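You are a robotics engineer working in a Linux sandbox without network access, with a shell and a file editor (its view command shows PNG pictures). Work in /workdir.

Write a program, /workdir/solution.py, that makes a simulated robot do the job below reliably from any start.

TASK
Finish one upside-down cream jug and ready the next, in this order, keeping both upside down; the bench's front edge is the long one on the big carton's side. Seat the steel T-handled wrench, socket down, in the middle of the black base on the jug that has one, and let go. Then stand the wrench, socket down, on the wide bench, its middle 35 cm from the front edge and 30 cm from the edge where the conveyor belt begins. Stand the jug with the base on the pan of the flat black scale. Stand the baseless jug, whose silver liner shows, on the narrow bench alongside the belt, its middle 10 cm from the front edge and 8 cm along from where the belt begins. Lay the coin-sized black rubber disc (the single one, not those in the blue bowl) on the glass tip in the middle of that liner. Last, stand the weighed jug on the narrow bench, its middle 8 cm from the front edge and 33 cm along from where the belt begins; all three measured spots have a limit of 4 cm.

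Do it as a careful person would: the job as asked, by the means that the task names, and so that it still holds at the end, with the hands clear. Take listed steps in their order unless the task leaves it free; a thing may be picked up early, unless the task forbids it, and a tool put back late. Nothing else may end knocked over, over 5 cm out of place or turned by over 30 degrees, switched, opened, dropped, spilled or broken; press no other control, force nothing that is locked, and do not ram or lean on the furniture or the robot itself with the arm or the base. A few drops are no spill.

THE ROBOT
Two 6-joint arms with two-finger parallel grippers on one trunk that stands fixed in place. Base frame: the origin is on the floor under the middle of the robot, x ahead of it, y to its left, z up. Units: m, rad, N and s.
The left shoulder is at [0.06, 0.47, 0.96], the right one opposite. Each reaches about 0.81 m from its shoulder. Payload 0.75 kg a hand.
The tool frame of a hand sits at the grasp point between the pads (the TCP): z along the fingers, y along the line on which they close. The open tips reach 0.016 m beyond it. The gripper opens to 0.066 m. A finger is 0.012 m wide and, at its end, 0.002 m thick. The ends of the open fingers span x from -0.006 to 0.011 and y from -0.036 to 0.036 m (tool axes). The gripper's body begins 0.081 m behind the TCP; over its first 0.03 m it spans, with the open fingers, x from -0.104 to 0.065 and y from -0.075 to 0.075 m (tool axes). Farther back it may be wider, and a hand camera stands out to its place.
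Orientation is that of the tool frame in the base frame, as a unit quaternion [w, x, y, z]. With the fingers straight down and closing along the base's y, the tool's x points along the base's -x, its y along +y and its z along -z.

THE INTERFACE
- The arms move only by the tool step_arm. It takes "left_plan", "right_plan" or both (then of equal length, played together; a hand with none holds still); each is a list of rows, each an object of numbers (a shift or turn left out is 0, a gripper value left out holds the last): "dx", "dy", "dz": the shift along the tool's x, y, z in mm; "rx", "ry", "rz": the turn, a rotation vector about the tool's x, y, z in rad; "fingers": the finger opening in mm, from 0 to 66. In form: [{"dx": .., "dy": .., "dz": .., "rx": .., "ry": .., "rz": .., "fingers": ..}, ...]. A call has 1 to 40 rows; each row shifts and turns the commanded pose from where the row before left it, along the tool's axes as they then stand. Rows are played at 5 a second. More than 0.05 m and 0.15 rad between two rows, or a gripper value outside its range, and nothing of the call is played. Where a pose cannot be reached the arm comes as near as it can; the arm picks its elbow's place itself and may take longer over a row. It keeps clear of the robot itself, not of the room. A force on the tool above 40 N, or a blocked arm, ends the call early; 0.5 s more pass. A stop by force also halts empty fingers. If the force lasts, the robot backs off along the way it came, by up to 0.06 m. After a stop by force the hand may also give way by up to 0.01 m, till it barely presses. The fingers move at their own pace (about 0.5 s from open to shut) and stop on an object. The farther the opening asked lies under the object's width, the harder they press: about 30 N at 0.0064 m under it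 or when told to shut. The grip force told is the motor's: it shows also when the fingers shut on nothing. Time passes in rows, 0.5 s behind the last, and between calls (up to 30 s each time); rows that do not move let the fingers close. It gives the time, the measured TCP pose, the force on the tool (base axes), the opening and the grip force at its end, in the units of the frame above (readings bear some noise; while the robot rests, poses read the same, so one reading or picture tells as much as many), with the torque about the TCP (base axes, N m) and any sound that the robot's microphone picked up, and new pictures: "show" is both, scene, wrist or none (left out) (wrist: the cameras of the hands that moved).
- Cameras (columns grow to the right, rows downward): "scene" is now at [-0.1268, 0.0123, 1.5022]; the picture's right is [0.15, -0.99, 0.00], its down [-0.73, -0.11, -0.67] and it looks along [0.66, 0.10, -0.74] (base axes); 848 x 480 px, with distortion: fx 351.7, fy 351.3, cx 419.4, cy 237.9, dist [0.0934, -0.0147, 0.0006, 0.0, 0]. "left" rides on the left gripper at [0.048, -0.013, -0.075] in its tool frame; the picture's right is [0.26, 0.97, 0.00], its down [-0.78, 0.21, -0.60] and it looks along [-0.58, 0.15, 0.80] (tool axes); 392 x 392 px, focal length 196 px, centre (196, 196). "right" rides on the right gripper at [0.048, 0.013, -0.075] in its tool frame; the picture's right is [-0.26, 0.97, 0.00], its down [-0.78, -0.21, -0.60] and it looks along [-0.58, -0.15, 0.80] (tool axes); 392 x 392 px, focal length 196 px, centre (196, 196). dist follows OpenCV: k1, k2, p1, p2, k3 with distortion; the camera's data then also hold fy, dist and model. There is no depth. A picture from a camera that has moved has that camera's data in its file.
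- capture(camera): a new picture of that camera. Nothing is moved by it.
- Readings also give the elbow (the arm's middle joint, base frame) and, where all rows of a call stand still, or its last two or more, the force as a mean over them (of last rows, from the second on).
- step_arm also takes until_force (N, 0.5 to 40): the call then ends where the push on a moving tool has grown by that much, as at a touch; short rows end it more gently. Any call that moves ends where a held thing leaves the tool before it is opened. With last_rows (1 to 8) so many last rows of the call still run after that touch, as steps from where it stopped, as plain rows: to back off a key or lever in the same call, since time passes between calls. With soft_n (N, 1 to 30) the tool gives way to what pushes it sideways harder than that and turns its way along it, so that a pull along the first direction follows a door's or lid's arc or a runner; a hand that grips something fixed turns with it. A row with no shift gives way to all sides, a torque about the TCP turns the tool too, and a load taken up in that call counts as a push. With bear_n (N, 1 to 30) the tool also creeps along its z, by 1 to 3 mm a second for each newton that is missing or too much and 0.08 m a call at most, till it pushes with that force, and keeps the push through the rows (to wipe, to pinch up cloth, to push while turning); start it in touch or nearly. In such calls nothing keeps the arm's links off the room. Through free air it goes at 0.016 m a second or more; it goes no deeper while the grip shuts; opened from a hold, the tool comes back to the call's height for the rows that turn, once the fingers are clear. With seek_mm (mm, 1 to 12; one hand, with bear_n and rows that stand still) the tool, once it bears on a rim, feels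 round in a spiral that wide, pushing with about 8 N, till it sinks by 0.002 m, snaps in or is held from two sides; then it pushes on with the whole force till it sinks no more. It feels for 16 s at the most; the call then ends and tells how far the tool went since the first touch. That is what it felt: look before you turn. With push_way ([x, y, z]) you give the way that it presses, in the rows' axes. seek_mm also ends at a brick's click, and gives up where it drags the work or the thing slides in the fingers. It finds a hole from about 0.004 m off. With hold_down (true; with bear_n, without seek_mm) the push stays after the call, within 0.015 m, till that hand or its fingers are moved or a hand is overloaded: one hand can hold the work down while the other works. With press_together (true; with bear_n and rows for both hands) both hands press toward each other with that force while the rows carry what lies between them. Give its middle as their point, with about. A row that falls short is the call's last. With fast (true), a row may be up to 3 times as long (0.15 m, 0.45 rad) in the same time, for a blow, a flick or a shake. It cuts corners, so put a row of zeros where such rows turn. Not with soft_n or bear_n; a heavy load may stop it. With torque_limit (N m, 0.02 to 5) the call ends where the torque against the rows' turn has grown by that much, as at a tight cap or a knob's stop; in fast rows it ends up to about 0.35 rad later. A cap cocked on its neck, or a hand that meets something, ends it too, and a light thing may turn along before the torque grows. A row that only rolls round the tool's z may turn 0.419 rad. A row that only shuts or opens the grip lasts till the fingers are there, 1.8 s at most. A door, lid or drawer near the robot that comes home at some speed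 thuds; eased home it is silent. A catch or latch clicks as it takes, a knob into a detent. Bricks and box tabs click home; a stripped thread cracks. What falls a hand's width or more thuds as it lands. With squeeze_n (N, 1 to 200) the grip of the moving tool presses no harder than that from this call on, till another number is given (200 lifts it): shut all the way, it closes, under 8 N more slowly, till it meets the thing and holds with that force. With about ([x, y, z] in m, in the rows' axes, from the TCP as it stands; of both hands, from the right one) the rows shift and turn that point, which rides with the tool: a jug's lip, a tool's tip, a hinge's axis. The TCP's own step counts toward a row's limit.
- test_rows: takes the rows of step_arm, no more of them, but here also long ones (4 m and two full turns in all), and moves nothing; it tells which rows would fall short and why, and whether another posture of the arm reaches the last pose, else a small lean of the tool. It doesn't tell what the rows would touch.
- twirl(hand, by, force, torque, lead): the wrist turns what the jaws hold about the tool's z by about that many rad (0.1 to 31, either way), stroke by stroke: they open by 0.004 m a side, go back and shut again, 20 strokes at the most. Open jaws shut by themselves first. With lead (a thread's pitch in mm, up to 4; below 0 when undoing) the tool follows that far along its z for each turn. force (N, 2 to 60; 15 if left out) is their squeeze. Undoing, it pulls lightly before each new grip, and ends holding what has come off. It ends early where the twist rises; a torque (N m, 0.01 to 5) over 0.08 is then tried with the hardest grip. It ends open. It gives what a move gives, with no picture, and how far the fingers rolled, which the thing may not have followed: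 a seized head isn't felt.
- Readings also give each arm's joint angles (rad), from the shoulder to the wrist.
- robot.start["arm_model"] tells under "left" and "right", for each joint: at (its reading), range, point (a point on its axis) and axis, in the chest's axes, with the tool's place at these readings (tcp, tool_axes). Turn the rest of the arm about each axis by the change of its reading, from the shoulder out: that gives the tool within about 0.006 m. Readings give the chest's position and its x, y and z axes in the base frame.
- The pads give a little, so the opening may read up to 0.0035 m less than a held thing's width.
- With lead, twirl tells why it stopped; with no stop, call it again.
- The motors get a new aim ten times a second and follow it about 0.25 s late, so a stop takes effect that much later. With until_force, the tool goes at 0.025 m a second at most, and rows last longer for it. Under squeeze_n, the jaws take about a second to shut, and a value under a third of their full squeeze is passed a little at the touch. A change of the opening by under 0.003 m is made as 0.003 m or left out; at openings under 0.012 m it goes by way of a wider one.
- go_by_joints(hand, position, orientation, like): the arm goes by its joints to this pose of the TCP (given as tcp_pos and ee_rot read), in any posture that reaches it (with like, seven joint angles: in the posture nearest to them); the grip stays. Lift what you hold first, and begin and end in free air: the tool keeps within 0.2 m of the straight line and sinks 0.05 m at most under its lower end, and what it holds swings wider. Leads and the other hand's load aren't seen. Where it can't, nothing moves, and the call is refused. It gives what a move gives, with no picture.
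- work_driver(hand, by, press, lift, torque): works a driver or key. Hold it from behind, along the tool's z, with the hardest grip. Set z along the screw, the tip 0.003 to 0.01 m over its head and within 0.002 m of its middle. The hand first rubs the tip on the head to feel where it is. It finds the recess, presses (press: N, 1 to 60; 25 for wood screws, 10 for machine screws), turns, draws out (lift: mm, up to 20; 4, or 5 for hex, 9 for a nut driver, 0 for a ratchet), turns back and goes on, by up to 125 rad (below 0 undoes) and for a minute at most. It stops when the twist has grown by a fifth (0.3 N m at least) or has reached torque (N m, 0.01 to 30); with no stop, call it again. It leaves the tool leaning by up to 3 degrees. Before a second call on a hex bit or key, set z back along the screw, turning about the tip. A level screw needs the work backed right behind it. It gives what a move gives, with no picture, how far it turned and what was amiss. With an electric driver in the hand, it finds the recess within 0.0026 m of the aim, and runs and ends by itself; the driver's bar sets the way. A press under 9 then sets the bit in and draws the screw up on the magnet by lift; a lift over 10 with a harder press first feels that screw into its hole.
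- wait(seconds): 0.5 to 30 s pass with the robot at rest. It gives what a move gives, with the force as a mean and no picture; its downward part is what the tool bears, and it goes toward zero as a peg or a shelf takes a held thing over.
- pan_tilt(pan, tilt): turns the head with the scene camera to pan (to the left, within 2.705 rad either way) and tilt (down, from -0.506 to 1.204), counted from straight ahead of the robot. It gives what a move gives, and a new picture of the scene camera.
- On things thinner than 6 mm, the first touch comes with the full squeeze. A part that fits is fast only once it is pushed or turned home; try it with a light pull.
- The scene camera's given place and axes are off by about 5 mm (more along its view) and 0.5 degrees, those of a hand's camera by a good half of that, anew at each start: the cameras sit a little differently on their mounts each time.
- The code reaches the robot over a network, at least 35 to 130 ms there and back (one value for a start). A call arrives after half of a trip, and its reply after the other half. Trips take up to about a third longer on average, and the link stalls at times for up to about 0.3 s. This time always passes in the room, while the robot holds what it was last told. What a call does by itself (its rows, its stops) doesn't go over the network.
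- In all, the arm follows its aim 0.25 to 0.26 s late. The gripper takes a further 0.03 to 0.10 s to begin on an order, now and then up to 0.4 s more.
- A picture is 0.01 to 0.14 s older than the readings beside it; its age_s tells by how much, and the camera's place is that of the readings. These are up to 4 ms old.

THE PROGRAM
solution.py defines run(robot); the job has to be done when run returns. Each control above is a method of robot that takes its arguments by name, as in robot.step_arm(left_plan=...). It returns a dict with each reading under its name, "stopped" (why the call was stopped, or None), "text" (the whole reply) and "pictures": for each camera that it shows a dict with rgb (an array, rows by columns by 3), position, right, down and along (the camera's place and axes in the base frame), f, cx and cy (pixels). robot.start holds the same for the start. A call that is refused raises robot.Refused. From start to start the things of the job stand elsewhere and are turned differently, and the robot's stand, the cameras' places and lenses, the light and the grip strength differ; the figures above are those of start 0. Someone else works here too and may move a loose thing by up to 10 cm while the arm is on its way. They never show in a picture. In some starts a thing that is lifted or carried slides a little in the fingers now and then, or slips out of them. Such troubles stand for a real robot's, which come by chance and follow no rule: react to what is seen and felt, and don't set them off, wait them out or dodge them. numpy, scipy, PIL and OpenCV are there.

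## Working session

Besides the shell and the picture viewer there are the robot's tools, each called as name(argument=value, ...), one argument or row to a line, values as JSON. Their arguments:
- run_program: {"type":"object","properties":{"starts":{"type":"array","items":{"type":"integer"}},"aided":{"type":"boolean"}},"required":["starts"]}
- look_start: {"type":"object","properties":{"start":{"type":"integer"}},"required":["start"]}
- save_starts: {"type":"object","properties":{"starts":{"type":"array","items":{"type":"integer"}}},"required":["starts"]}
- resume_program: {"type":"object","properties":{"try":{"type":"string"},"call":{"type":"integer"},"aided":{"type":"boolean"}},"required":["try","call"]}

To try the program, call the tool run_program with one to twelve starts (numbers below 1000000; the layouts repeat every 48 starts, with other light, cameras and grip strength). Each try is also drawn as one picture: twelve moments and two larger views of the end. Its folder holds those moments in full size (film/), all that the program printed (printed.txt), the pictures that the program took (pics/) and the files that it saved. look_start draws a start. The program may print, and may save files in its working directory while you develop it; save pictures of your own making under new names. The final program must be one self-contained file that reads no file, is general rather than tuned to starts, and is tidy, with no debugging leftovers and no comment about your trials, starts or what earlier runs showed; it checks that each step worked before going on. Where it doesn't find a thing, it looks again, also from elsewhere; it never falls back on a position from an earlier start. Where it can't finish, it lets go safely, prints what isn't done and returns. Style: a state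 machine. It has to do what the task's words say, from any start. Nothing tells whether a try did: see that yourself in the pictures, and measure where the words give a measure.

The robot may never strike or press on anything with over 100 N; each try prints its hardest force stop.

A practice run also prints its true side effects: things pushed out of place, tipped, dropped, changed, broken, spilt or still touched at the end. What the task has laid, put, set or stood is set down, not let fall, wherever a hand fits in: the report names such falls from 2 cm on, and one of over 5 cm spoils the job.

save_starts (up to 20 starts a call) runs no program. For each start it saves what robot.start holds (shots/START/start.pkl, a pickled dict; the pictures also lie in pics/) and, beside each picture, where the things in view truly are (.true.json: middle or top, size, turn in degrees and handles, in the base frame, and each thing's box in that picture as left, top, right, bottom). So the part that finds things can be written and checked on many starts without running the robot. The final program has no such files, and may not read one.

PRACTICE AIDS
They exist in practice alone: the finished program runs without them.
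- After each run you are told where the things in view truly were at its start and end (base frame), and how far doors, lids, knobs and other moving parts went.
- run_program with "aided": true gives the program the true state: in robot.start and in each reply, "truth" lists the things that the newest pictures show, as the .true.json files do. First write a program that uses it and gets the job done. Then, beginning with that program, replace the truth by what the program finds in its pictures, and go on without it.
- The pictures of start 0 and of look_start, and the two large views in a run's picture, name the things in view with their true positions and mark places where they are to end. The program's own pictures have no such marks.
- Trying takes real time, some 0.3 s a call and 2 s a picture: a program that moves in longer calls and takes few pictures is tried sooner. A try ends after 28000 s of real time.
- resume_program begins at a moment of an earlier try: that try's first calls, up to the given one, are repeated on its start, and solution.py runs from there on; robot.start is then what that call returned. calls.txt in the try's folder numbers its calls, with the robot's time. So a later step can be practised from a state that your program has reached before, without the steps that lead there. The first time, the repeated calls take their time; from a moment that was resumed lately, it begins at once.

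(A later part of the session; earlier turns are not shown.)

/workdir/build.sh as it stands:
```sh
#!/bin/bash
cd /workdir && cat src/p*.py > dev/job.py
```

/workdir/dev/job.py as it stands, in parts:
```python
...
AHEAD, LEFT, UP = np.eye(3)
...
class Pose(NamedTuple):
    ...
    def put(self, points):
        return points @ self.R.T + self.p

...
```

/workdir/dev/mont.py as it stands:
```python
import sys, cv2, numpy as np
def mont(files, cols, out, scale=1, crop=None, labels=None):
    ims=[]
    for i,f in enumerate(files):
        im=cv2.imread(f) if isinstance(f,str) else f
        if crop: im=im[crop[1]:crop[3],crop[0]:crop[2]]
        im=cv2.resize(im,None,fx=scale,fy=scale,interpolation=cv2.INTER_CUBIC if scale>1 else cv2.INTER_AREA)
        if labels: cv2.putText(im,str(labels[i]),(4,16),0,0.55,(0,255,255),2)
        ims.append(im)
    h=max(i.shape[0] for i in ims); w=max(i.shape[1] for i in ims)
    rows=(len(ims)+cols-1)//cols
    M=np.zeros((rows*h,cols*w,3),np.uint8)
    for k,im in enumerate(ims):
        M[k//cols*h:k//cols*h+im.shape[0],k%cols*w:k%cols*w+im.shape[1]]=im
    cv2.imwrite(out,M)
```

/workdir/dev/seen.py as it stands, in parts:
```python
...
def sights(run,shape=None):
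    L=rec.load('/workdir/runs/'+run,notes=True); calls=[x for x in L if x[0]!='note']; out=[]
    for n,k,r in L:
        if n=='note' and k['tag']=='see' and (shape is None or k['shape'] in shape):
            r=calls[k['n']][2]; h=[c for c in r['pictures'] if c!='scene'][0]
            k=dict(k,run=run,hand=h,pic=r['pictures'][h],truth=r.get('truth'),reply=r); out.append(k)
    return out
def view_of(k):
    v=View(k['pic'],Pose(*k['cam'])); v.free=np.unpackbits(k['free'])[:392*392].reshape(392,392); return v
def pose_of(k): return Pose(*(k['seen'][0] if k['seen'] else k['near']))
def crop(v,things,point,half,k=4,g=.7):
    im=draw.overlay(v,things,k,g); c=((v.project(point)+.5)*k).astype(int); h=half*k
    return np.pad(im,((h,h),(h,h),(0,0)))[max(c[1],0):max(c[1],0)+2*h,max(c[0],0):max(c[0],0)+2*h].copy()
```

```bash
cd /workdir && ls runs | tail -8; ls dev; cat dev/lg.py dev/pairs.py dev/seen.py dev/rec.py dev/state.py; python3 dev/lg.py 019_start4 195 262 ' S |check_load|held H' | cut -c1-230
```

```text
017_start1
017_start4
018_start1
019_start0
019_start1
019_start2
019_start4
020_start2
__pycache__
arm.py
base.py
bundle.py
bundle2.py
cal1.py
cal2.py
data.py
dims.npy
draw.py
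ex.py
exp_disc.py
fing.py
fing2.py
fing3.pkl
fing3.py
fr.py
fric.py
fric2.py
gshape.py
hv.py
hyst.py
job.py
kp.py
lg.py
mont.py
mv.py
ov.py
pairs.py
rec.py
rect.py
replay.py
seen.py
show.py
state.pkl
state.py
stiff.py
stub.py
t_bench.py
t_hold.py
t_mask.py
t_over.py
t_rect.py
t_scene.py
t_yaw.py
vis.py
viz.py
import sys,glob,re
run=sorted(glob.glob('/workdir/runs/'+sys.argv[1]+('' if 'start' in sys.argv[1] else '*')))[0]
a,b=(int(x) for x in (sys.argv[2:4] or (0,9999))); pat=sys.argv[4] if len(sys.argv)>4 else ' S | cpu nothing'
n=0
for l in open(run+'/out.txt'):
    m=re.match(r'\s*#(\d+)(?:-(\d+))?',l)
    if m: n=int(m.group(2) or m.group(1))
    if a<=n<=b and not re.search(pat,l):
        l=re.sub(r' cpu .*| \(right hand\)| \(left hand\)|; the commanded pose.*','',l.rstrip()); l=re.sub(r'(\d)\.(?=[ \]])',r'\1',l); l=re.sub(r'\[ +','[',re.sub(r'(?<=\S) +',' ',l)).replace(' ]',']').replace(' t0 z0.72;',';')
        print(l[:210])
from bundle2 import *
NAMES={'BasedJug':'based vacuum jug','BaselessJug':'baseless vacuum jug','Wrench':'socket wrench','Disc':'rubber tip guard'}
def pairs(runs,a,b,cond=lambda k:True):
    out=[]
    for r in runs:
        S=sights(r,[a,b])
        for n in sorted({k['n'] for k in S}):
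            A=[k for k in S if k['n']==n and k['shape']==a and k['seen']]; B=[k for k in S if k['n']==n and k['shape']==b and k['seen']]
            if A and B and cond(A[0]):
                A,B=A[0],B[0]; ta,tb=rec.thing(A['truth'],NAMES[a]),rec.thing(A['truth'],NAMES[b])
                if not(ta and tb): continue
                T=[t for t in A['truth'] if t['name'] in('jug base','glass tip of the liner') and length(np.array(t.get('centre',t.get('top')))[:2]-tb['centre'][:2])<.04]
                ax=np.array(T[0].get('centre',T[0].get('top'))) if T else upright(tb['centre'],np.radians(tb['yaw'])).put(np.array([-.025,0,0]))
                ax=(ax+upright(tb['centre'],np.radians(tb['yaw'])).put(np.array([-.025,0,0])))/2; ax[2]=tb['foot_top_z'][0]
                for k in(A,B): k['v']=view_of(k); k['P']=pose_of(k)
                out.append((A,B,np.array(ta['centre'])-ax,ta['tilt'],ta['size'][2]/2))
    return out
def report(Pp,sa,sb,spa,spb,verbose=True):
    E=[]
    for A,B,d,tilt,h in Pp:
        fa=fit(A['v'],sa,A['P'],spa,reaches=(5,4,3,2,1.5)); fa=fit(A['v'],sa,fa.pose,spa,reaches=(2,1.5)); fb=fit(B['v'],sb,B['P'],spb,reaches=(4,3,2,1.5))
        J=fb.pose; est=turn(-J.tilt())@(fa.pose.put(h*UP)-J.p); fw=unit((J.p-A['v'].pose.p)*[1,1,0]); F=np.array([fw,np.cross(UP,fw),UP])
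        rel=F@(fa.pose.tilt()-J.tilt()); e=F@(est-d)*1000; E.append([*e,np.degrees(length(rel))-tilt])
        A['f'],B['f']=fa,fb
        if verbose: print(A['run'][-7:],A['n'],A['how'],'%.2f %.2f'%(fa.share,fb.share),'err fwd/side/up',e,'rel tilt',np.degrees(rel[:2]),'true',tilt,'jug tilt',np.degrees(F@J.tilt())[:2])
    E=np.array(E); print('mean',E.mean(0),'sd',E.std(0)); return E
import sys,glob; sys.path.insert(0,'/workdir/dev')
from job import *; import rec, draw; from mont import mont
np.set_printoptions(linewidth=200,suppress=True,precision=1)
def sights(run,shape=None):
    L=rec.load('/workdir/runs/'+run,notes=True); calls=[x for x in L if x[0]!='note']; out=[]
    for n,k,r in L:
        if n=='note' and k['tag']=='see' and (shape is None or k['shape'] in shape):
            r=calls[k['n']][2]; h=[c for c in r['pictures'] if c!='scene'][0]
            k=dict(k,run=run,hand=h,pic=r['pictures'][h],truth=r.get('truth'),reply=r); out.append(k)
    return out
def view_of(k):
    v=View(k['pic'],Pose(*k['cam'])); v.free=np.unpackbits(k['free'])[:392*392].reshape(392,392); return v
def pose_of(k): return Pose(*(k['seen'][0] if k['seen'] else k['near']))
def crop(v,things,point,half,k=4,g=.7):
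    im=draw.overlay(v,things,k,g); c=((v.project(point)+.5)*k).astype(int); h=half*k
    return np.pad(im,((h,h),(h,h),(0,0)))[max(c[1],0):max(c[1],0)+2*h,max(c[0],0):max(c[0],0)+2*h].copy()
import pickle, cv2, numpy as np, time, copy
def pack(r):
    r=dict(r); r.pop('text',None) if len(r.get('text',''))>3000 else None
    P={}
    for k,c in r.get('pictures',{}).items():
        c=dict(c); c['rgb']=cv2.imencode('.png',c['rgb'],[cv2.IMWRITE_PNG_COMPRESSION,1])[1]; P[k]=c
    r['pictures']=P
    return r
def unpack(r):
    for c in r.get('pictures',{}).values():
        if c['rgb'].ndim<3: c['rgb']=cv2.imdecode(c['rgb'],cv2.IMREAD_COLOR)
    return r
class Rec:
    def __init__(s,robot):
        s.robot=robot; s.start=robot.start; s.Refused=robot.Refused; s.f=open('log.pkl','wb'); s.n=0
        s.last=robot.start; s.truth=robot.start.get('truth')
        pickle.dump(('start',{},pack(robot.start)),s.f)
    def __getattr__(s,name):
        def call(**kw):
            try: r=getattr(s.robot,name)(**kw)
            except s.Refused as e:
                s.note('refused',n=s.n,name=name,kw=kw,why=str(e)); print(f'  #{s.n} REFUSED {name} {e}'); raise
            s.n+=1; s.last=r
            if 'truth' in r: s.truth=r['truth']
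            pickle.dump((name,kw,pack(r)),s.f); s.f.flush()
            return r
        return call
    def note(s,tag,**kw):
        pickle.dump(('note',dict(tag=tag,**kw),{}),s.f); s.f.flush()
def load(path,notes=False):
    import os
    if os.path.isdir(path): path+='/log.pkl'
    out=[]
    with open(path,'rb') as f:
        while True:
            try: n,k,r=pickle.load(f)
            except EOFError: break
            if n=='note' and not notes: continue
            out.append((n,k,unpack(r)))
    return out
def thing(truth,name,near=None):
    T=[t for t in truth if t['name']==name]
    if near is not None: T.sort(key=lambda t:np.linalg.norm(np.array(t.get('centre',t.get('top')))[:len(near)]-near))
    return T[0] if T else None
def restore(J,m):
    S=pickle.load(open('/workdir/dev/state.pkl','rb'))
    def back(x): return getattr(m,x[0])(*[back(v) for v in x[1]]) if isinstance(x,tuple) and isinstance(x[0],str) else x
    for h,d in S['arms'].items():
        for n,v in d.items(): setattr(J.arms[h],n,back(v))
    J.things={n:back(p) for n,p in S['things'].items()}; J.bench=back(S['bench'])
import sys,pickle,io,contextlib
from replay import *
run,stop=sys.argv[1],int(sys.argv[2]); S={}
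def plain(x):
    if hasattr(x,'_fields'): return (type(x).__name__,[plain(v) for v in x])
    return x
def hook(m,J,F):
    f=m.Arm.send
    def send(a,*p,**k):
        if F.n==stop and not S:
            S.update(arms={h:{n:plain(getattr(b,n)) for n in ('aim','sag','skew','mount','offset','load')} for h,b in J.arms.items()},things={n:plain(p) for n,p in J.things.items()},bench=plain(J.bench)); raise End
        return f(a,*p,**k)
    m.Arm.send=send
with contextlib.redirect_stdout(io.StringIO()): replay(run,stop+5,hook=hook)
pickle.dump(S,open('/workdir/dev/state.pkl','wb')); print(S['arms']['left']['sag'],S['arms']['right']['sag'])
  #198 find H BaselessJug 0.74/131 [407 -29 726.9] yaw -167.6 tilt [0.1 0.1] d [-1 -0.1 1.4]
  #198 rest H Disc 0.83/59 [405.7 -30.1 953.2] yaw -15.5 tilt [17.7 -19] d [-2.3 -1.3 3.1]
  seated disc 0.8309859154929577 59 [-1.5 -1 3.3] [21.4 -14.7 -0]
  #200 find H BaselessJug 0.79/144 [407.3 -27.6 727.3] yaw -167.6 tilt [0 0.2] d [0.8 1.7 0.4]
  #200 rest H Disc 0.66/46 [404.9 -31.3 960.8] yaw -10.2 tilt [17.4 16.7] d [-2.7 -4.2 10.2]
  seated disc 0.6571428571428571 46 [-2.4 -4.2 10.4] [13.3 20.1 0]
  #197-200 is_seated False true [-4.6 -3.3 5] t25 dyaw 19.0
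#200 lay_disc t=414.1 socket w [645 338 756] y-122; based va [541 -145 859] y77 t0 z0.738; baseless [389 -38 841] y-170; rubber t [409 -37 952] y-106 t25 z0.94
  #202-202 choose right z [0.02, 0.38, -0.93] p [410.4 -51.6 972.3] q [45.9 26.8 71.3 12.5 65 30.8] dyaw 28 q [52.6 27.3 71.7 -5.3 62.1 9.3]
  #204 find H Disc NONE near [410.5 -36.6 949.7]
Trouble while laying the disc on the glass tip: the disc is not where it was.
#204 let_go t=426.9
#206 lay_disc t=431.1 socket w [645 338 756] y-122; based va [541 -145 859] y77 t0 z0.738; baseless [389 -38 841] y-170; rubber t [409 -37 952] y-106 t25 z0.94
  #208-208 choose right z [-0.05, 0.5, -0.86] p [410.6 -51.9 972.1] q [42.4 24.7 77.2 25 59.3 -7.8] dyaw 13 q [50.5 27 72.3 1.1 61.3 -9.9]
  #210 find H Disc NONE near [410.5 -36.6 949.7]
Trouble while laying the disc on the glass tip: the disc is not where it was.
#210 let_go t=442.3
#212 lay_disc t=446.5 socket w [645 338 756] y-122; based va [541 -145 859] y77 t0 z0.738; baseless [389 -38 841] y-170; rubber t [409 -37 952] y-106 t25 z0.94
  #214-214 choose right z [0.01, 0.23, -0.97] p [410.4 -51.1 972.4] q [48.1 33 59 5.6 78.6 64.3] dyaw 58 q [52.5 27.3 71.8 -5.3 62.1 9.2]
  #216 find H Disc NONE near [410.5 -36.6 949.7]
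Trouble while laying the disc on the glass tip: the disc is not where it was.
#216 let_go t=457.6
Trouble while letting go: the right arm cannot reach [0.4 -0.1 1.1].
#217 lay_disc t=459.5 socket w [645 338 756] y-122; based va [541 -145 859] y77 t0 z0.738; baseless [389 -38 841] y-170; rubber t [409 -37 952] y-106 t25 z0.94
  #219-219 choose right z [0.02, 0.38, -0.93] p [410.4 -51.6 972.3] q [45.9 26.8 71.3 12.5 65 30.8] dyaw 28 q [52.5 27.3 71.8 -5.3 62.1 9.2]
  #221 find H Disc NONE near [410.5 -36.6 949.7]
Trouble while laying the disc on the glass tip: the disc is not where it was.
#221 let_go t=471.4
#223 lay_disc t=475.5 socket w [645 338 756] y-122; based va [541 -145 859] y77 t0 z0.738; baseless [389 -38 841] y-170; rubber t [409 -37 952] y-106 t25 z0.94
  #225-225 choose right z [-0.05, 0.5, -0.86] p [410.6 -51.9 972.1] q [42.4 24.7 77.2 25 59.3 -7.8] dyaw 13 q [50.4 27.1 72.2 1.1 61.3 -9.9]
  #227 find H Disc NONE near [410.5 -36.6 949.7]
Trouble while laying the disc on the glass tip: the disc is not where it was.
#227 let_go t=486.4
#229 lay_disc t=490.6 socket w [645 338 756] y-122; based va [541 -145 859] y77 t0 z0.738; baseless [389 -38 841] y-170; rubber t [409 -37 952] y-106 t25 z0.94
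  #231-231 choose right z [0.01, 0.23, -0.97] p [410.4 -51.1 972.4] q [48.1 33 59 5.6 78.6 64.3] dyaw 58 q [52.6 27.3 71.8 -5.3 62.1 9.3]
  #233 find H Disc NONE near [410.5 -36.6 949.7]
Trouble while laying the disc on the glass tip: the disc is not where it was.
#233 let_go t=501.8
Trouble while letting go: the right arm cannot reach [0.4 -0.1 1.1].
#234 lay_disc t=503.7 socket w [645 338 756] y-122; based va [541 -145 859] y77 t0 z0.738; baseless [389 -38 841] y-170; rubber t [409 -37 952] y-106 t25 z0.94
  #236-236 choose right z [0.02, 0.38, -0.93] p [410.4 -51.6 972.3] q [45.9 26.8 71.3 12.5 65 30.8] dyaw 28 q [52.5 27.3 71.8 -5.3 62.1 9.3]
  #238 find H Disc NONE near [410.5 -36.6 949.7]
Trouble while laying the disc on the glass tip: the disc is not where it was.
#238 let_go t=515.2
#240 lay_disc t=519.4 socket w [645 338 756] y-122; based va [541 -145 859] y77 t0 z0.738; baseless [389 -38 841] y-170; rubber t [409 -37 952] y-106 t25 z0.94
  #242-242 choose right z [-0.26, 0.49, -0.83] p [411.2 -50.6 972.3] q [38.6 31.7 67.3 34.5 73.4 -57] dyaw -32 q [50.8 31.4 63.9 -0 70.9 -9.3]
  #244 find H Disc NONE near [410.5 -36.6 949.7]
Trouble while laying the disc on the glass tip: the disc is not where it was.
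#244 let_go t=530.4
Trouble while letting go: the right arm cannot reach [0.5 -0.1 1.1].
#245 lay_disc t=532.2 socket w [645 338 756] y-122; based va [541 -145 859] y77 t0 z0.738; baseless [389 -38 841] y-170; rubber t [409 -37 952] y-106 t25 z0.94
  #247-247 choose right z [-0.05, 0.5, -0.86] p [410.6 -51.9 972.1] q [42.4 24.7 77.2 25 59.3 -7.8] dyaw 13 q [50.4 27 72.3 1.1 61.3 -9.9]
  #249 find H Disc NONE near [410.5 -36.6 949.7]
Trouble while laying the disc on the glass tip: the disc is not where it was.
#249 let_go t=543.7
#251 lay_disc t=547.8 socket w [645 338 756] y-122; based va [541 -145 859] y77 t0 z0.738; baseless [389 -38 841] y-170; rubber t [409 -37 952] y-106 t25 z0.94
  #253-253 choose right z [-0.18, 0.36, -0.92] p [413.2 -50 971.8] q [42.8 34.3 59 20.4 79.2 11.6] dyaw 28 q [51.2 36.5 54.4 -1 81 -8.9]
  #255 find H Disc NONE near [410.5 -36.6 949.7]
Trouble while laying the disc on the glass tip: the disc is not where it was.
#255 let_go t=558.9
Trouble while letting go: the right arm cannot reach [0.5 -0.1 1.1].
#256 lay_disc t=560.9 socket w [645 338 756] y-122; based va [541 -145 859] y77 t0 z0.738; baseless [389 -38 841] y-170; rubber t [409 -37 952] y-106 t25 z0.94
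  #258-258 choose right z [0.01, 0.23, -0.97] p [410.4 -51.1 972.4] q [48.1 33 59 5.6 78.6 64.3] dyaw 58 q [52.5 27.4 71.7 -5.3 62.1 9.2]
  #260 find H Disc NONE near [410.5 -36.6 949.7]
Trouble while laying the disc on the glass tip: the disc is not where it was.
#260 let_go t=572.5
Trouble while letting go: the right arm cannot reach [0.4 -0.1 1.1].
#261 let_go t=574.5
Trouble while letting go: the right arm cannot reach [0.4 -0.1 1.1].
Not done: laying the disc on the glass tip; standing the weighed jug on the narrow bench; making sure that all still stands.
calls 262 clock 576.3
```

```bash
cd /workdir && ls -la runs/020_start2 | head; tail -20 runs/020_start2/out.txt | cut -c1-200; python3 dev/lg.py 019_start4 160 200 ' S |check_load|held H' | cut -c1-230; python3 dev/lg.py 019_start1 160 215 ' S |check_load|held H' | cut -c1-230
```

```text
total 1516
drwxr-xr-x  3 agent agent    4096 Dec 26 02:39 .
drwxr-xr-x 38 agent agent    4096 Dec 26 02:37 ..
-rw-r--r--  1 agent agent    1456 Jan  1  1970 calls.txt
drwxr-xr-x  2 agent agent    4096 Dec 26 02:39 film
-rw-r--r--  1 agent agent 1474489 Jan  1  1970 film.png
-rw-r--r--  1 agent agent   49963 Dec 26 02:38 log.pkl
-rw-r--r--  1 agent agent    1758 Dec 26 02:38 printed.txt
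-rw-r--r--  1 agent agent    1054 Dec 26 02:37 solution.py
  #151-160 touch_down True lag [-1.5 1.6 -30.5] F [16.0, -20.4, 0.8]
#163 stand_baseless t=348.4 socket w [645 338 756] y-122; based va [541 -145 859] y77 t0 z0.738; baseless [389 -38 841] y-170; rubber t [380 -210 724] y-90 t0 z0.72
#165 lay_disc t=354.6 socket w [645 338 756] y-122; based va [541 -145 859] y77 t0 z0.738; baseless [389 -38 841] y-170; rubber t [380 -210 724] y-90 t0 z0.72
  #166-166 choose right z [0.08, 0.29, -0.96] p [375.6 -219 740.4] q [32.5 30 120.7 42.4 18.2 -81.7] dyaw -15 q [50.1 26.9 72.6 2.2 60.9 -10.5]
  #168 find H Disc 1.00/41 [381.9 -211.5 713] yaw 0.2 tilt [-0.7 -0.3] d [8.1 -7.6 -13.4]
  #170 find H Disc 0.96/68 [380.7 -209.7 716.2] yaw 0.2 tilt [0.4 -0.9] d [-1.2 1.8 3.1]
  #173 find H Disc 0.87/78 [379.3 -210.1 719.3] yaw 0.2 tilt [-2.3 -1.2] d [-1.4 -0.3 3.1]
  #175 find H Disc 0.82/74 [379.4 -210 719.8] yaw 0.2 tilt [-2.3 -1.2] d [0.1 0.1 0.5]
  #166-177 take w 24.3 off [4.8 8.4 -3.8] skew [-1.4 2.5 0] held-nominal [-0.1 -0.3 0.6]
  #182 find H BaselessJug 0.77/85 [410 -34.9 728.6] yaw -167.6 tilt [-0.8 -0.6] d [-6.3 1.5 12.3]
  #184 find H BaselessJug 0.73/119 [407 -28.3 726.5] yaw -167.6 tilt [0.1 0.2] d [1.8 0.7 -2.7]
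  #186 find H BaselessJug 0.61/84 [408 -27.6 725.5] yaw -167.6 tilt [0.4 0.1] d [0.4 -0.3 -1]
  #185-186 compare est [-1.5 0.8 14.5] [-0 0.1 -0] true [-3.6 -1.3 20] t3 dyaw 21.0
  #188 find H BaselessJug 0.57/80 [408.2 -27.4 725.5] yaw -167.6 tilt [0.4 0] d [0 -0.1 -0]
  #187-188 compare est [-0.6 0.1 13.3] [-0.1 0.2 -0] true [-2.6 -2.3 19] t3 dyaw 21.0
  #194 find H BaselessJug 0.51/53 [408.5 -27.7 725.1] yaw -167.6 tilt [0.2 -0] d [-0 0.6 -0.4]
  #193-194 compare est [-1 -0.5 1.6] [0 0.1 -0] true [-2.6 -2.3 7] t2 dyaw 21.0
  #198 find H BaselessJug 0.74/131 [407 -29 726.9] yaw -167.6 tilt [0.1 0.1] d [-1 -0.1 1.4]
  #198 rest H Disc 0.83/59 [405.7 -30.1 953.2] yaw -15.5 tilt [17.7 -19] d [-2.3 -1.3 3.1]
  seated disc 0.8309859154929577 59 [-1.5 -1 3.3] [21.4 -14.7 -0]
  #200 find H BaselessJug 0.79/144 [407.3 -27.6 727.3] yaw -167.6 tilt [0 0.2] d [0.8 1.7 0.4]
  #200 rest H Disc 0.66/46 [404.9 -31.3 960.8] yaw -10.2 tilt [17.4 16.7] d [-2.7 -4.2 10.2]
  seated disc 0.6571428571428571 46 [-2.4 -4.2 10.4] [13.3 20.1 0]
  #197-200 is_seated False true [-4.6 -3.3 5] t25 dyaw 19.0
#200 lay_disc t=414.1 socket w [645 338 756] y-122; based va [541 -145 859] y77 t0 z0.738; baseless [389 -38 841] y-170; rubber t [409 -37 952] y-106 t25 z0.94
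  #162 find H Disc 0.89/80 [372.4 -167.7 719.5] yaw -0.6 tilt [-0.2 -1.6] d [-0.5 -0.3 1.2]
  #165 find H Disc 0.90/81 [371.9 -167.9 719.9] yaw -0.6 tilt [-0.4 -0.9] d [-0.5 -0.2 0.5]
  #155-168 take w 23.2 off [-1.7 -1.7 -1.8] skew [1.9 -1.5 -0.5] held-nominal [-0 -0.1 0.4]
  #173 find H BaselessJug 0.81/96 [375.8 2.1 726.7] yaw 8.9 tilt [-0.2 0.9] d [-10.5 -2.2 8.5]
  #175 find H BaselessJug 0.71/125 [381.6 2 724.2] yaw 8.9 tilt [-0.1 -0.2] d [-0.9 -1 -2.9]
  #177 find H BaselessJug 0.59/96 [381.5 1.9 723.1] yaw 8.9 tilt [-0.1 -0.2] d [-0.3 0.2 -1.1]
  #176-177 compare est [-0.5 -0.4 16.8] [0.1 -0.1 -0] true [-3.2 -1.3 21] t2 dyaw 18.0
  #183 find H BaselessJug 0.56/77 [383.4 2.9 722.9] yaw 8.9 tilt [0.1 -0.7] d [0.1 -0.2 -0.2]
  #182-183 compare est [-0.7 1.1 4] [0.1 0.1 0.1] true [-3.2 -0.3 8] t2 dyaw 18.0
  #187 find H BaselessJug 0.71/131 [381 2.3 724.4] yaw 8.9 tilt [-0.1 -0.1] d [-0.1 0.3 1.3]
  #187 rest H Disc 0.84/58 [378.6 3.5 950] yaw -8.2 tilt [1.9 -26.8] d [-2.7 0.7 2.4]
  seated disc 0.8405797101449275 58 [-1.9 0.5 2.6] [5.1 -26.4 -0]
  #189 find H BaselessJug 0.78/124 [381.4 2.7 726.9] yaw 8.9 tilt [-0 0] d [1.2 0 2.5]
  #189 rest H Disc 0.48/22 [381.3 12.4 948.8] yaw -7.4 tilt [-0.9 -26.1] d [-1.2 9.7 -1.3]
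  seated disc 0.4782608695652174 22 [-1.5 9.5 -1.1] [2.2 -26 0]
  #186-189 is_seated False true [-5.2 -0.3 5] t25 dyaw 20.0
#189 lay_disc t=402.4 socket w [667 394 756] y-115; based va [551 -111 859] y77 t0 z0.738; baseless [407 16 841] y18; rubber t [378 8 952] y-97 t25 z0.941
  #191-191 choose left z [0.49, -0.25, -0.83] p [380.9 16.3 960.2] q [61.5 24.5 80.7 -25 51.2 -3.3] dyaw 16 q [53.9 34.3 59 1.4 71.9 -4.5]
  #193 find H Disc NONE near [384.4 20.8 945.2]
Trouble while laying the disc on the glass tip: the disc is not where it was.
#193 let_go t=415.1
#195 lay_disc t=419.2 socket w [667 394 756] y-115; based va [551 -111 859] y77 t0 z0.738; baseless [407 16 841] y18; rubber t [378 8 952] y-97 t25 z0.941
  #197-197 choose left z [0.35, -0.25, -0.9] p [381.4 16.3 960.4] q [59 26.3 75.5 -14.4 56.6 -41.8] dyaw 46 q [53.9 34.4 59 1.4 71.9 -4.5]
  #199 find H Disc NONE near [384.4 20.8 945.2]
Trouble while laying the disc on the glass tip: the disc is not where it was.
#199 let_go t=431.8
#201 lay_disc t=435.9 socket w [667 394 756] y-115; based va [551 -111 859] y77 t0 z0.738; baseless [407 16 841] y18; rubber t [378 8 952] y-97 t25 z0.941
  #203-203 choose left z [0.23, -0.17, -0.96] p [381.7 16.1 960.6] q [57.7 30.8 66.2 -9.1 67.7 -75.4] dyaw 76 q [53.9 34.4 59 1.4 71.9 -4.5]
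  #205 find H Disc NONE near [384.4 20.8 945.2]
Trouble while laying the disc on the glass tip: the disc is not where it was.
#205 let_go t=450.0
#207 lay_disc t=454.1 socket w [667 394 756] y-115; based va [551 -111 859] y77 t0 z0.738; baseless [407 16 841] y18; rubber t [378 8 952] y-97 t25 z0.941
  #209-209 choose left z [0.61, -0.18, -0.77] p [380.6 16.1 960] q [64.5 25.7 81 -35.9 53.5 35.5] dyaw 1 q [55.4 34.6 58.5 -3 72.3 12.8]
  #211 find H Disc NONE near [384.4 20.8 945.2]
Trouble while laying the disc on the glass tip: the disc is not where it was.
#211 let_go t=468.8
#213 lay_disc t=472.9 socket w [667 394 756] y-115; based va [551 -111 859] y77 t0 z0.738; baseless [407 16 841] y18; rubber t [378 8 952] y-97 t25 z0.941
  #215-215 choose right z [0.35, 0.32, -0.88] p [381.4 14.6 960.4] q [59.2 30.6 68.3 -9.4 57.5 -45.5] dyaw -44 q [53.8 37.4 53.8 4.2 74.3 -6.6]tail: cannot open 'runs/020_start2/out.txt' for reading: No such file or directory
```

```bash
cd /workdir && cat runs/020_start2/solution.py runs/020_start2/printed.txt; cat runs/020_start2/calls.txt | head -30; ls runs/019_start4/ov | sed -n 60,120p; cat dev/ov.py
```

```text
import sys; sys.path.insert(0,'/workdir/dev')
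import numpy as np, rec, job
from job import *
np.set_printoptions(suppress=True,precision=1,linewidth=200)
def run(robot):
    R=rec.Rec(robot); J=Job(R); rec.restore(J,job); a=J.arms['left']
    def st(tag): print(tag,a.read_pose().p*1000,'lag',np.degrees(a.lag()),'F',a.read('wrist_force'))
    st('start'); q0=a.joints()
    for speed in (.05,.1,.16,.16):
        for q in (q0+[.2,0,0,0,0,0],q0):
            try: a.follow(a.swung(a.joints(),q,speed)); st(f'ok {speed}')
            except Trouble as t: st(f'STOP {speed} {str(t)[26:45]}')
    a.move(a.tool().shifted(.02*UP),speed=.03); st('up')
    try: a.send([a.aim.shifted(-.004*UP)],until_force=.5); st('nostop')
    except Trouble as t: st(f'STOP {str(t)[26:75]}')
    try: a.send([a.aim.shifted(.04*AHEAD)],until_force=.5); st('nostop')
    except Trouble as t: st(f'STOP {str(t)[26:75]}')
    a.send([],rest=10); st('rest')
    for i in range(6):
        try: a.send([a.aim.shifted(.008*UP)]); st('step')
        except Trouble as t: st('STOP')
start [ 472.  -101.6 1052.1] lag [ 0.1  4.5  1.1 -0.6  0.  -0.5] F [9.9, -15.7, -14.5]
STOP 0.05 stopped in row 8 (l [ 435.4 -125.6 1057.9] lag [ 0.   0.  -0.  -0.2  0.   0.1] F [-0.9, 2.0, -2.1]
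ok 0.05 [ 473.7 -101.1 1057. ] lag [ 0.   1.3  0.1  0.   0.5 -0.4] F [7.3, -10.7, 0.1]
ok 0.1 [ 351.1 -171.3 1061.3] lag [ 0.   0.8 -0.2 -1.1  0.5  0.5] F [-9.0, 19.0, -9.8]
ok 0.1 [ 472.8 -100.9 1053. ] lag [ 0.   0.8  0.2  0.2  0.1 -0.5] F [11.1, -14.4, 1.8]
ok 0.16 [ 350.2 -171.1 1058.3] lag [ 0.   0.4  0.5 -0.9  0.3  0.3] F [-11.6, 25.6, -12.8]
ok 0.16 [ 474.  -101.3 1055.6] lag [ 0.   0.4 -0.1  0.3  0.3 -0.7] F [5.6, -9.6, 2.4]
ok 0.16 [ 349.9 -168.8 1049. ] lag [-0.1 -0.1  1.  -0.3 -0.  -0.1] F [-8.4, 14.8, -6.7]
ok 0.16 [ 472.9 -101.4 1053.5] lag [ 0.   0.1  1.1  0.1 -0.  -0.6] F [-11.7, 13.4, -7.2]
up [ 475.2 -100.5 1073. ] lag [-0.2  0.1  1.3  0.4 -0.5 -1. ] F [-13.8, 16.9, -10.5]
STOP stopped in row 1 (left hand): the force on the to [ 476.1  -99.9 1070.6] lag [-0.  -0.   0.  -0.   0.1 -0. ] F [7.1, -7.9, 3.4]
STOP stopped in row 1 (left hand): the force on the to [ 476.1  -99.7 1069.8] lag [-0.   0.   0.   0.2 -0.1 -0.1] F [-4.4, 5.7, -2.7]
rest [ 476.4  -99.5 1068.5] lag [-0.   0.   0.1  0.2 -0.1 -0.3] F [-1.3, 1.4, -1.6]
step [ 475.2  -98.6 1067.9] lag [-0.  -0.1  1.5  0.3 -0.4 -0.9] F [-18.9, 22.4, -13.5]
step [ 475.4  -98.6 1077.6] lag [-0.  -0.2  1.5  0.3 -0.4 -0.8] F [-20.9, 23.2, -13.9]
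step [ 475.3  -98.6 1088.1] lag [-0.  -0.3  1.4  0.3 -0.5 -0.8] F [-22.1, 27.2, -15.0]
STOP [ 474.9  -97.9 1097.3] lag [-0.   0.1 -0.2  0.1  0.1 -0.2] F [-0.1, 0.6, -1.7]
STOP [ 474.2  -96.9 1102. ] lag [ 0.   0.  -0.1 -0.1  0.1 -0. ] F [-0.2, 1.0, -1.4]
STOP [ 473.8  -95.7 1105.9] lag [-0.  -0.1  0.1  0.2 -0.1 -0.3] F [3.0, -3.2, 0.9]
1 4.8 s step_arm
2 5.7 s step_arm
3 7.1 s step_arm
4 7.9 s step_arm
5 12.0 s step_arm
6 12.8 s step_arm
7 14.2 s step_arm
8 15.0 s step_arm
9 17.7 s step_arm
10 20.3 s step_arm
11 21.6 s pan_tilt
12 31.8 s step_arm
13 32.6 s step_arm
14 34.4 s step_arm
15 35.2 s step_arm
16 36.3 s step_arm
17 38.1 s step_arm
18 39.3 s step_arm
19 40.4 s step_arm
20 42.4 s step_arm
21 44.2 s step_arm
22 45.1 s step_arm
23 46.9 s step_arm
24 52.8 s step_arm
25 53.6 s step_arm
26 57.0 s step_arm
27 58.6 s step_arm
28 59.5 s step_arm
29 61.1 s step_arm
30 62.0 s step_arm
102_060_BasedJug.jpg
102_061_BaselessJug.jpg
102_062_Stack.jpg
102_063_Wrench.jpg
102_064_Scale.jpg
103_065_Scale.jpg
104_066_Scale.jpg
106_067_Scale.jpg
108_068_BasedJug.jpg
110_069_BasedJug.jpg
116_070_BasedJug.jpg
119_071_BasedJug.jpg
121_072_BasedJug.jpg
134_073_BasedJug.jpg
134_074_BaselessJug.jpg
134_075_Stack.jpg
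134_076_Wrench.jpg
134_077_Scale.jpg
135_078_BasedJug.jpg
135_079_BaselessJug.jpg
135_080_Stack.jpg
135_081_Wrench.jpg
137_082_BaselessJug.jpg
139_083_BaselessJug.jpg
145_084_BaselessJug.jpg
148_085_BaselessJug.jpg
150_086_BaselessJug.jpg
165_087_BasedJug.jpg
165_088_BaselessJug.jpg
165_089_Stack.jpg
165_090_Wrench.jpg
166_091_BasedJug.jpg
166_092_BaselessJug.jpg
166_093_Stack.jpg
166_094_Wrench.jpg
166_095_Disc.jpg
168_096_Disc.jpg
170_097_Disc.jpg
173_098_Disc.jpg
175_099_Disc.jpg
182_100_BaselessJug.jpg
184_101_BaselessJug.jpg
186_102_BaselessJug.jpg
188_103_BaselessJug.jpg
194_104_BaselessJug.jpg
198_105_BaselessJug.jpg
198_106_Disc.jpg
200_107_BaselessJug.jpg
200_108_Disc.jpg
202_109_BasedJug.jpg
202_110_BaselessJug.jpg
202_111_Stack.jpg
202_112_Wrench.jpg
204_113_Disc.jpg
208_114_BasedJug.jpg
208_115_BaselessJug.jpg
208_116_Stack.jpg
208_117_Wrench.jpg
210_118_Disc.jpg
214_119_BasedJug.jpg
214_120_BaselessJug.jpg
import sys,glob,os; sys.path.insert(0,'/workdir/dev')
from mont import mont; import cv2
# usage: ov.py run cols scale pattern...   (call numbers, optionally with shape: 23 or 23W)
run=sys.argv[1]
run=max(glob.glob('runs/*/'),key=os.path.getmtime) if run=='last' else sorted(glob.glob('runs/'+run+('' if 'start' in run else '*')))[0]
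F=[]
for a in sys.argv[4:]:
    n=int(''.join(c for c in a if c.isdigit())); t=''.join(c for c in a if not c.isdigit())
    F+=sorted(glob.glob(f'{run}/ov/{n:03d}_*_{t}*'))
ims=[cv2.imread(f) for f in F]; ims=[i[:520] if i.shape[1]<900 else i[200:720,450:1234] for i in ims]
mont(ims,int(sys.argv[2]),'view/a.png',scale=float(sys.argv[3]),labels=[os.path.basename(f)[:3]+os.path.basename(f)[7:-4] for f in F])
```

```bash
cd /workdir && python3 dev/ov.py 019_start4 3 0.75 173 175 182 186 194 198D 200D 204D 210D && cat dev/draw.py dev/show.py dev/mont.py
```

```text
from job import *
def overlay(view,things,s=2,g=.7,crop=None):
    im=np.uint8(255*(view.rgb[...,::-1]/255.)**g); im=np.where(view.free[...,None]>0,im,(im*.6+[70,0,0]).astype(np.uint8))
    im=cv2.resize(im,None,fx=s,fy=s,interpolation=cv2.INTER_CUBIC)
    for shape,pose in things:
        rows=shape.outline(pose.local(view.pose.p)); px,n=view.lay(rows,pose); off,tr=view.edges(px,n,rows[:,9:],1.5)
        for u,o,t,v in zip(px,off,tr,view.sees(px)):
            if v: cv2.circle(im,tuple(np.int32((u+.5)*s*8-4)),12,(0,200,0) if t>.5 and abs(o)<.9 else (0,0,255),-1,cv2.LINE_AA,3)
    if crop is not None: im=im[int(crop[1]*s):int(crop[3]*s),int(crop[0]*s):int(crop[2]*s)]
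    return np.ascontiguousarray(im)
import sys,glob,os; sys.path.insert(0,'dev')
from rec import *; from mont import mont
# usage: show.py run cols scale n1 n2 ...   (call numbers; suffix s/l/r picks camera)
run=sys.argv[1]
if run=='last': run=max(glob.glob('runs/*/'),key=os.path.getmtime)
elif not run.startswith('runs'): run=glob.glob('runs/'+run+'*')[0]
L=load(run); cols=int(sys.argv[2]); sc=float(sys.argv[3]); ims=[];lab=[]
if len(sys.argv)==4: print([f"{i}{c[0]}" for i,(n,k,r) in enumerate(L) for c in r.get('pictures',{})]); sys.exit()
for a in sys.argv[4:]:
    i=int(a.rstrip('slr'))
    for c,p in L[i][2]['pictures'].items():
        if a[-1].isdigit() or a[-1]==c[0]:
            im=np.uint8(255*(p['rgb'][...,::-1]/255.)**.75)
            if c=='scene': im=cv2.resize(im[100:380,270:620],(490,392),interpolation=cv2.INTER_CUBIC)[:,49:441]
            ims.append(im); lab.append(f'{i}{c[0]}')
mont(ims,cols,'view/a.png',scale=sc,labels=lab)
import sys, cv2, numpy as np
def mont(files, cols, out, scale=1, crop=None, labels=None):
    ims=[]
    for i,f in enumerate(files):
        im=cv2.imread(f) if isinstance(f,str) else f
        if crop: im=im[crop[1]:crop[3],crop[0]:crop[2]]
        im=cv2.resize(im,None,fx=scale,fy=scale,interpolation=cv2.INTER_CUBIC if scale>1 else cv2.INTER_AREA)
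        if labels: cv2.putText(im,str(labels[i]),(4,16),0,0.55,(0,255,255),2)
        ims.append(im)
    h=max(i.shape[0] for i in ims); w=max(i.shape[1] for i in ims)
    rows=(len(ims)+cols-1)//cols
    M=np.zeros((rows*h,cols*w,3),np.uint8)
    for k,im in enumerate(ims):
        M[k//cols*h:k//cols*h+im.shape[0],k%cols*w:k%cols*w+im.shape[1]]=im
    cv2.imwrite(out,M)
```

View /workdir/view/a.png

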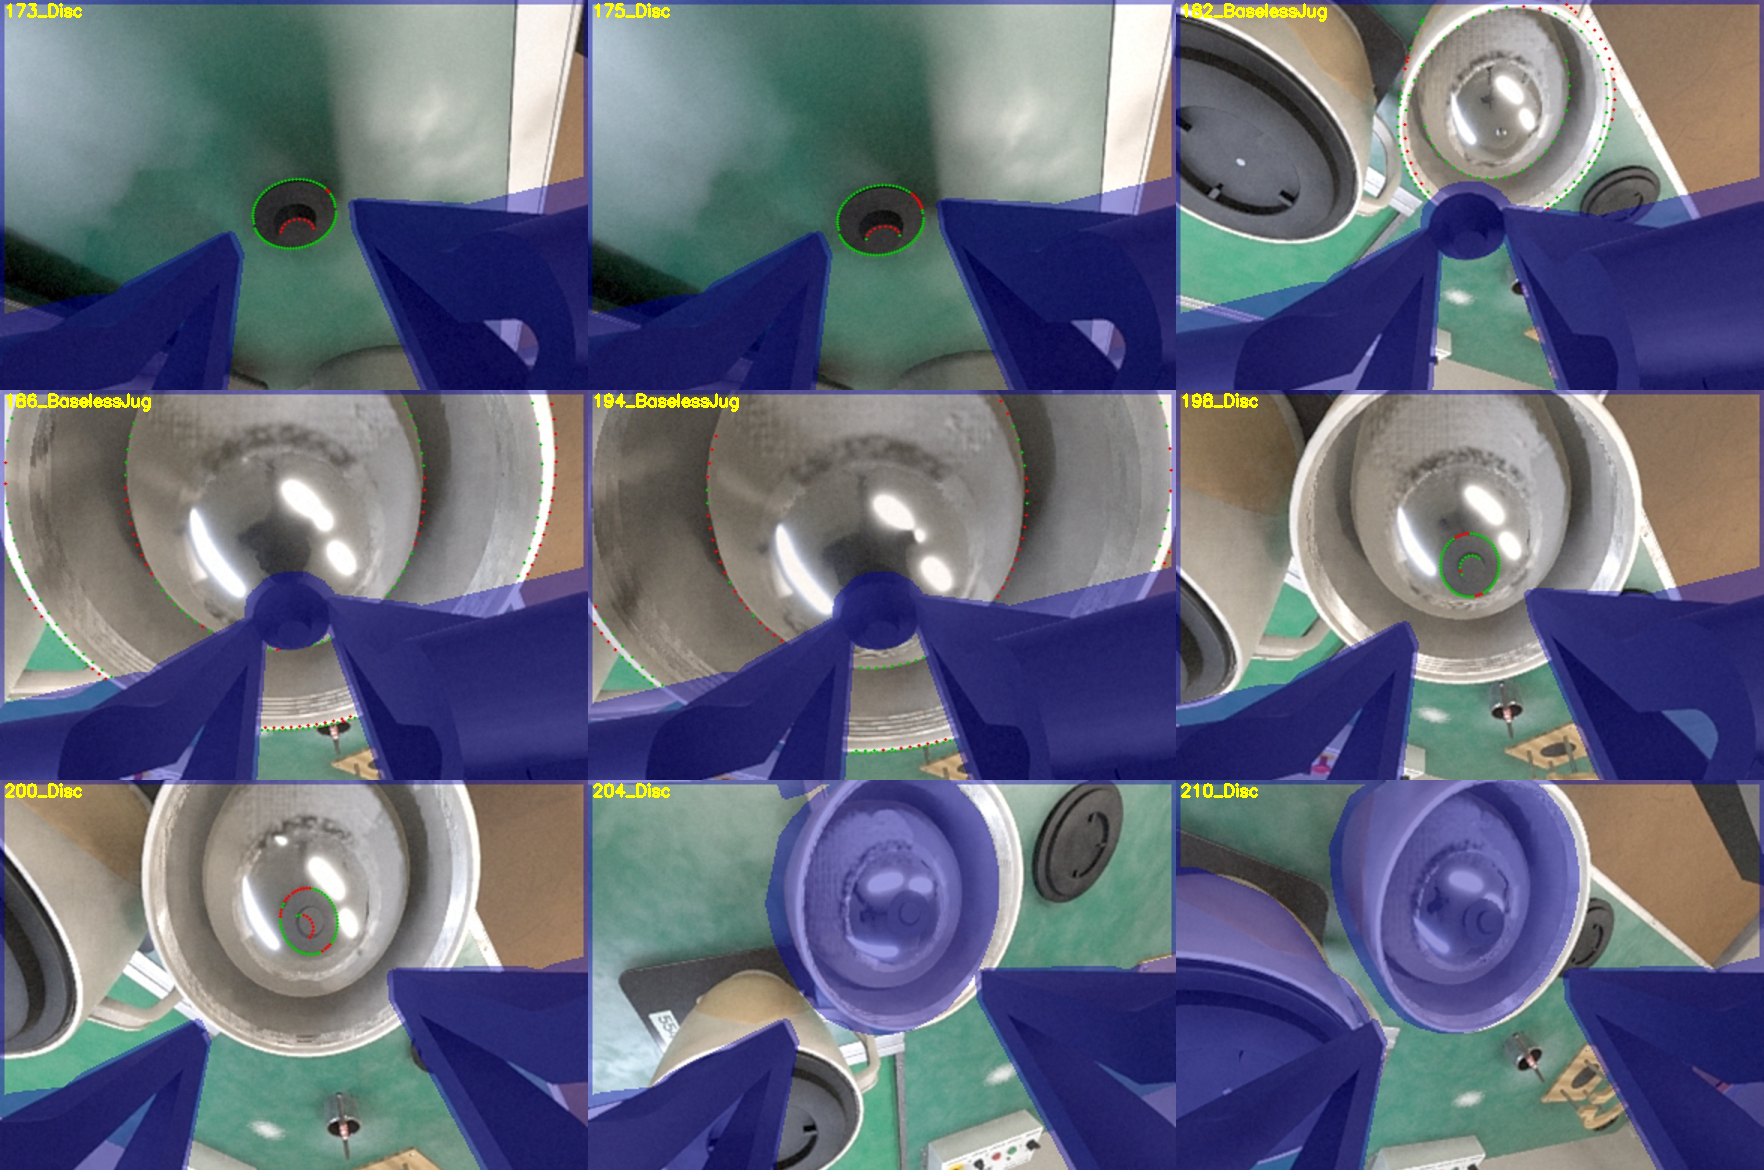

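```bash
cd /workdir && ./build.sh && cat > dev/t_disc.py <<'E'
from pairs import *
ims=[]
for run,ns in (('019_start4',(175,182,186,194,198,200)),('019_start1',(165,173,177,183,187,189))):
    S=sights(run,['BaselessJug','Disc'])
    for n in ns:
        k=[k for k in S if k['n']==n][-1]; v=view_of(k); v.free[:]=1
        P=pose_of(k); pt=P.p if k['shape']=='Disc' else P.put(.223*UP)
        if n in(182,173): 
            ims.append(cv2.resize(crop(v,[],pt,30,8,.6),(400,400)))
        else: ims.append(crop(v,[],pt,50,4,.6))
mont(ims,4,'/workdir/view/a.png')
E
cd dev && ../py t_disc.py 2>&1 | tail; cat ../py
```

```text
python3.13: can't open file '/workdir/t_disc.py': [Errno 2] No such file or directory
#!/bin/bash
cd /workdir; PYTHONPATH=$PYTHONPATH:/workdir/dev exec python3 "$@"
```

View /workdir/view/a.png

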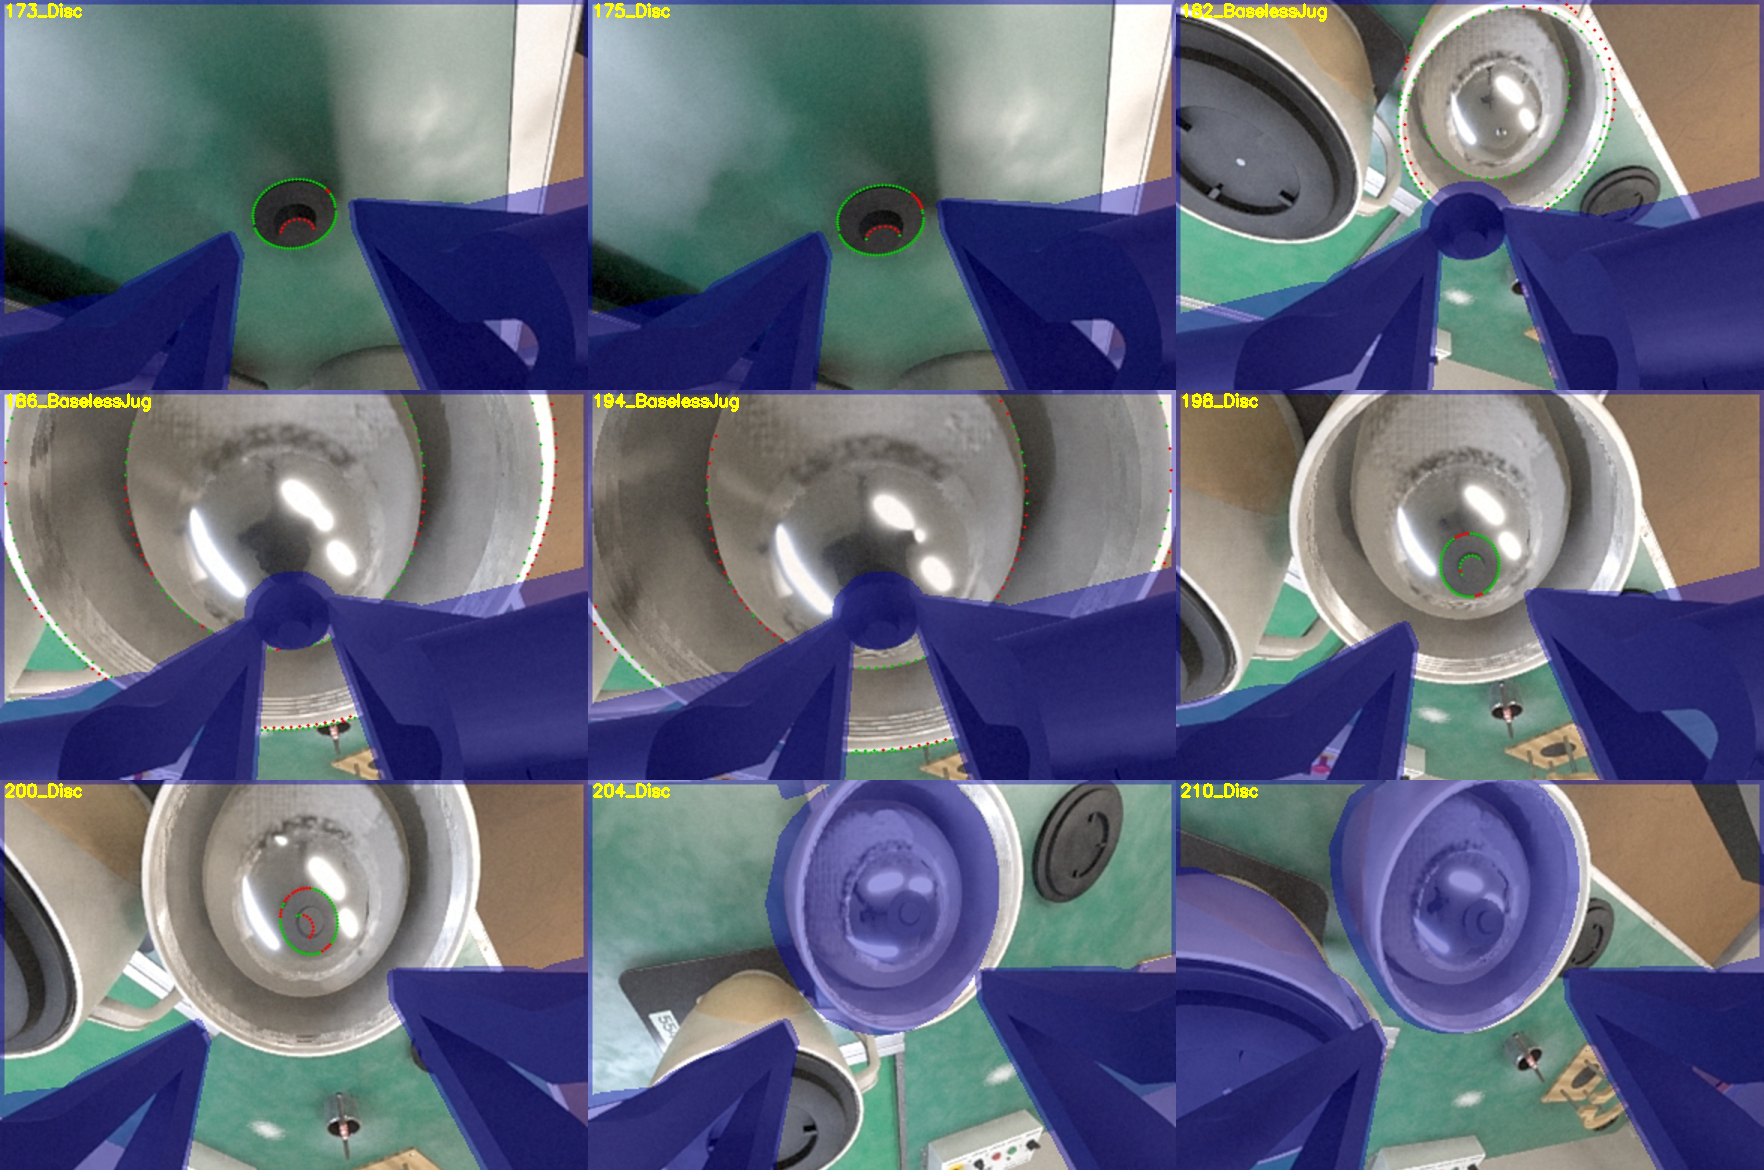

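```bash
cd /workdir && ./py dev/t_disc.py 2>&1 | tail; cat dev/bundle2.py
```

```text
from seen import *
def refine(O,sh,params,its=4,sp=(.01,.01,.01,.06,.06,.06),prior=.002):
    get=lambda: np.array([np.ravel(getattr(c,a))[i] for c,a,i in params],float)
    def put(x):
        for (c,a,i),v in zip(params,x):
            old=np.array(getattr(c,a),float); f=old.ravel().copy(); f[i]=v; setattr(c,a,f.reshape(old.shape) if old.ndim else float(v))
    x0=get(); x=x0.copy(); sp=np.array(sp)
    for it in range(its):
        H=np.eye(len(x))/prior**2; g=(x0-x)/prior**2; shs=[]
        for o in O:
            v=o['v']; f=fit(v,sh,o['P'],sp,reaches=(4,3,2) if it<2 else (2,1.5)); o['P']=P=f.pose; o['f']=f; shs.append(f.share); eye=P.local(v.pose.p)
            R0=sh.outline(eye); px,n=v.lay(R0,P); off,tr=v.edges(px,n,R0[:,9:],4 if it<2 else 2.5); w=tr/(1+(off/(2 if it<2 else .7))**2); A=[]
            for k in range(len(x)):
                e=x.copy(); e[k]+=1e-7; put(e); R1=sh.outline(eye); A.append(((v.project(P.put(R1[:,:3]))-px)*n).sum(1)*1e7 if len(R1)==len(R0) else np.zeros(len(R0)))
            put(x); A=np.array(A).T; pts=P.put(R0[:,:3]); pull=np.stack([((v.project(pts+1e-5*e)-px)*n).sum(1)*1e5 for e in np.eye(3)],1)
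            B=np.hstack([pull,np.cross(pts-P.put(sh.top*UP),pull)]); BB=B.T@(B*w[:,None])+np.diag(1/sp**2); AB=A.T@(B*w[:,None]); K=AB@np.linalg.inv(BB)
            H+=A.T@(A*w[:,None])-K@AB.T; g+=A.T@(w*off)-K@(B.T@(w*off))
        x=x+np.linalg.solve(H,g); put(x); print(it,len(shs),'share %.3f'%np.mean(shs),[f'{a}={v*1000:.2f}' for (c,a,i),v in zip(params,x)] if it in(0,its-1) else '')
def pick(runs,shapes,cond=lambda k:True):
    O=[]
    for r in runs:
        last=None
        for k in sights(r,shapes):
            if not k['seen'] or not cond(k): continue
            rel=Pose(*k['cam']).inverse()@pose_of(k)
            if last is not None and length(rel.p-last.p)<.004: continue
            last=rel; k['v']=view_of(k); k['P']=pose_of(k); O.append(k)
    return O
```

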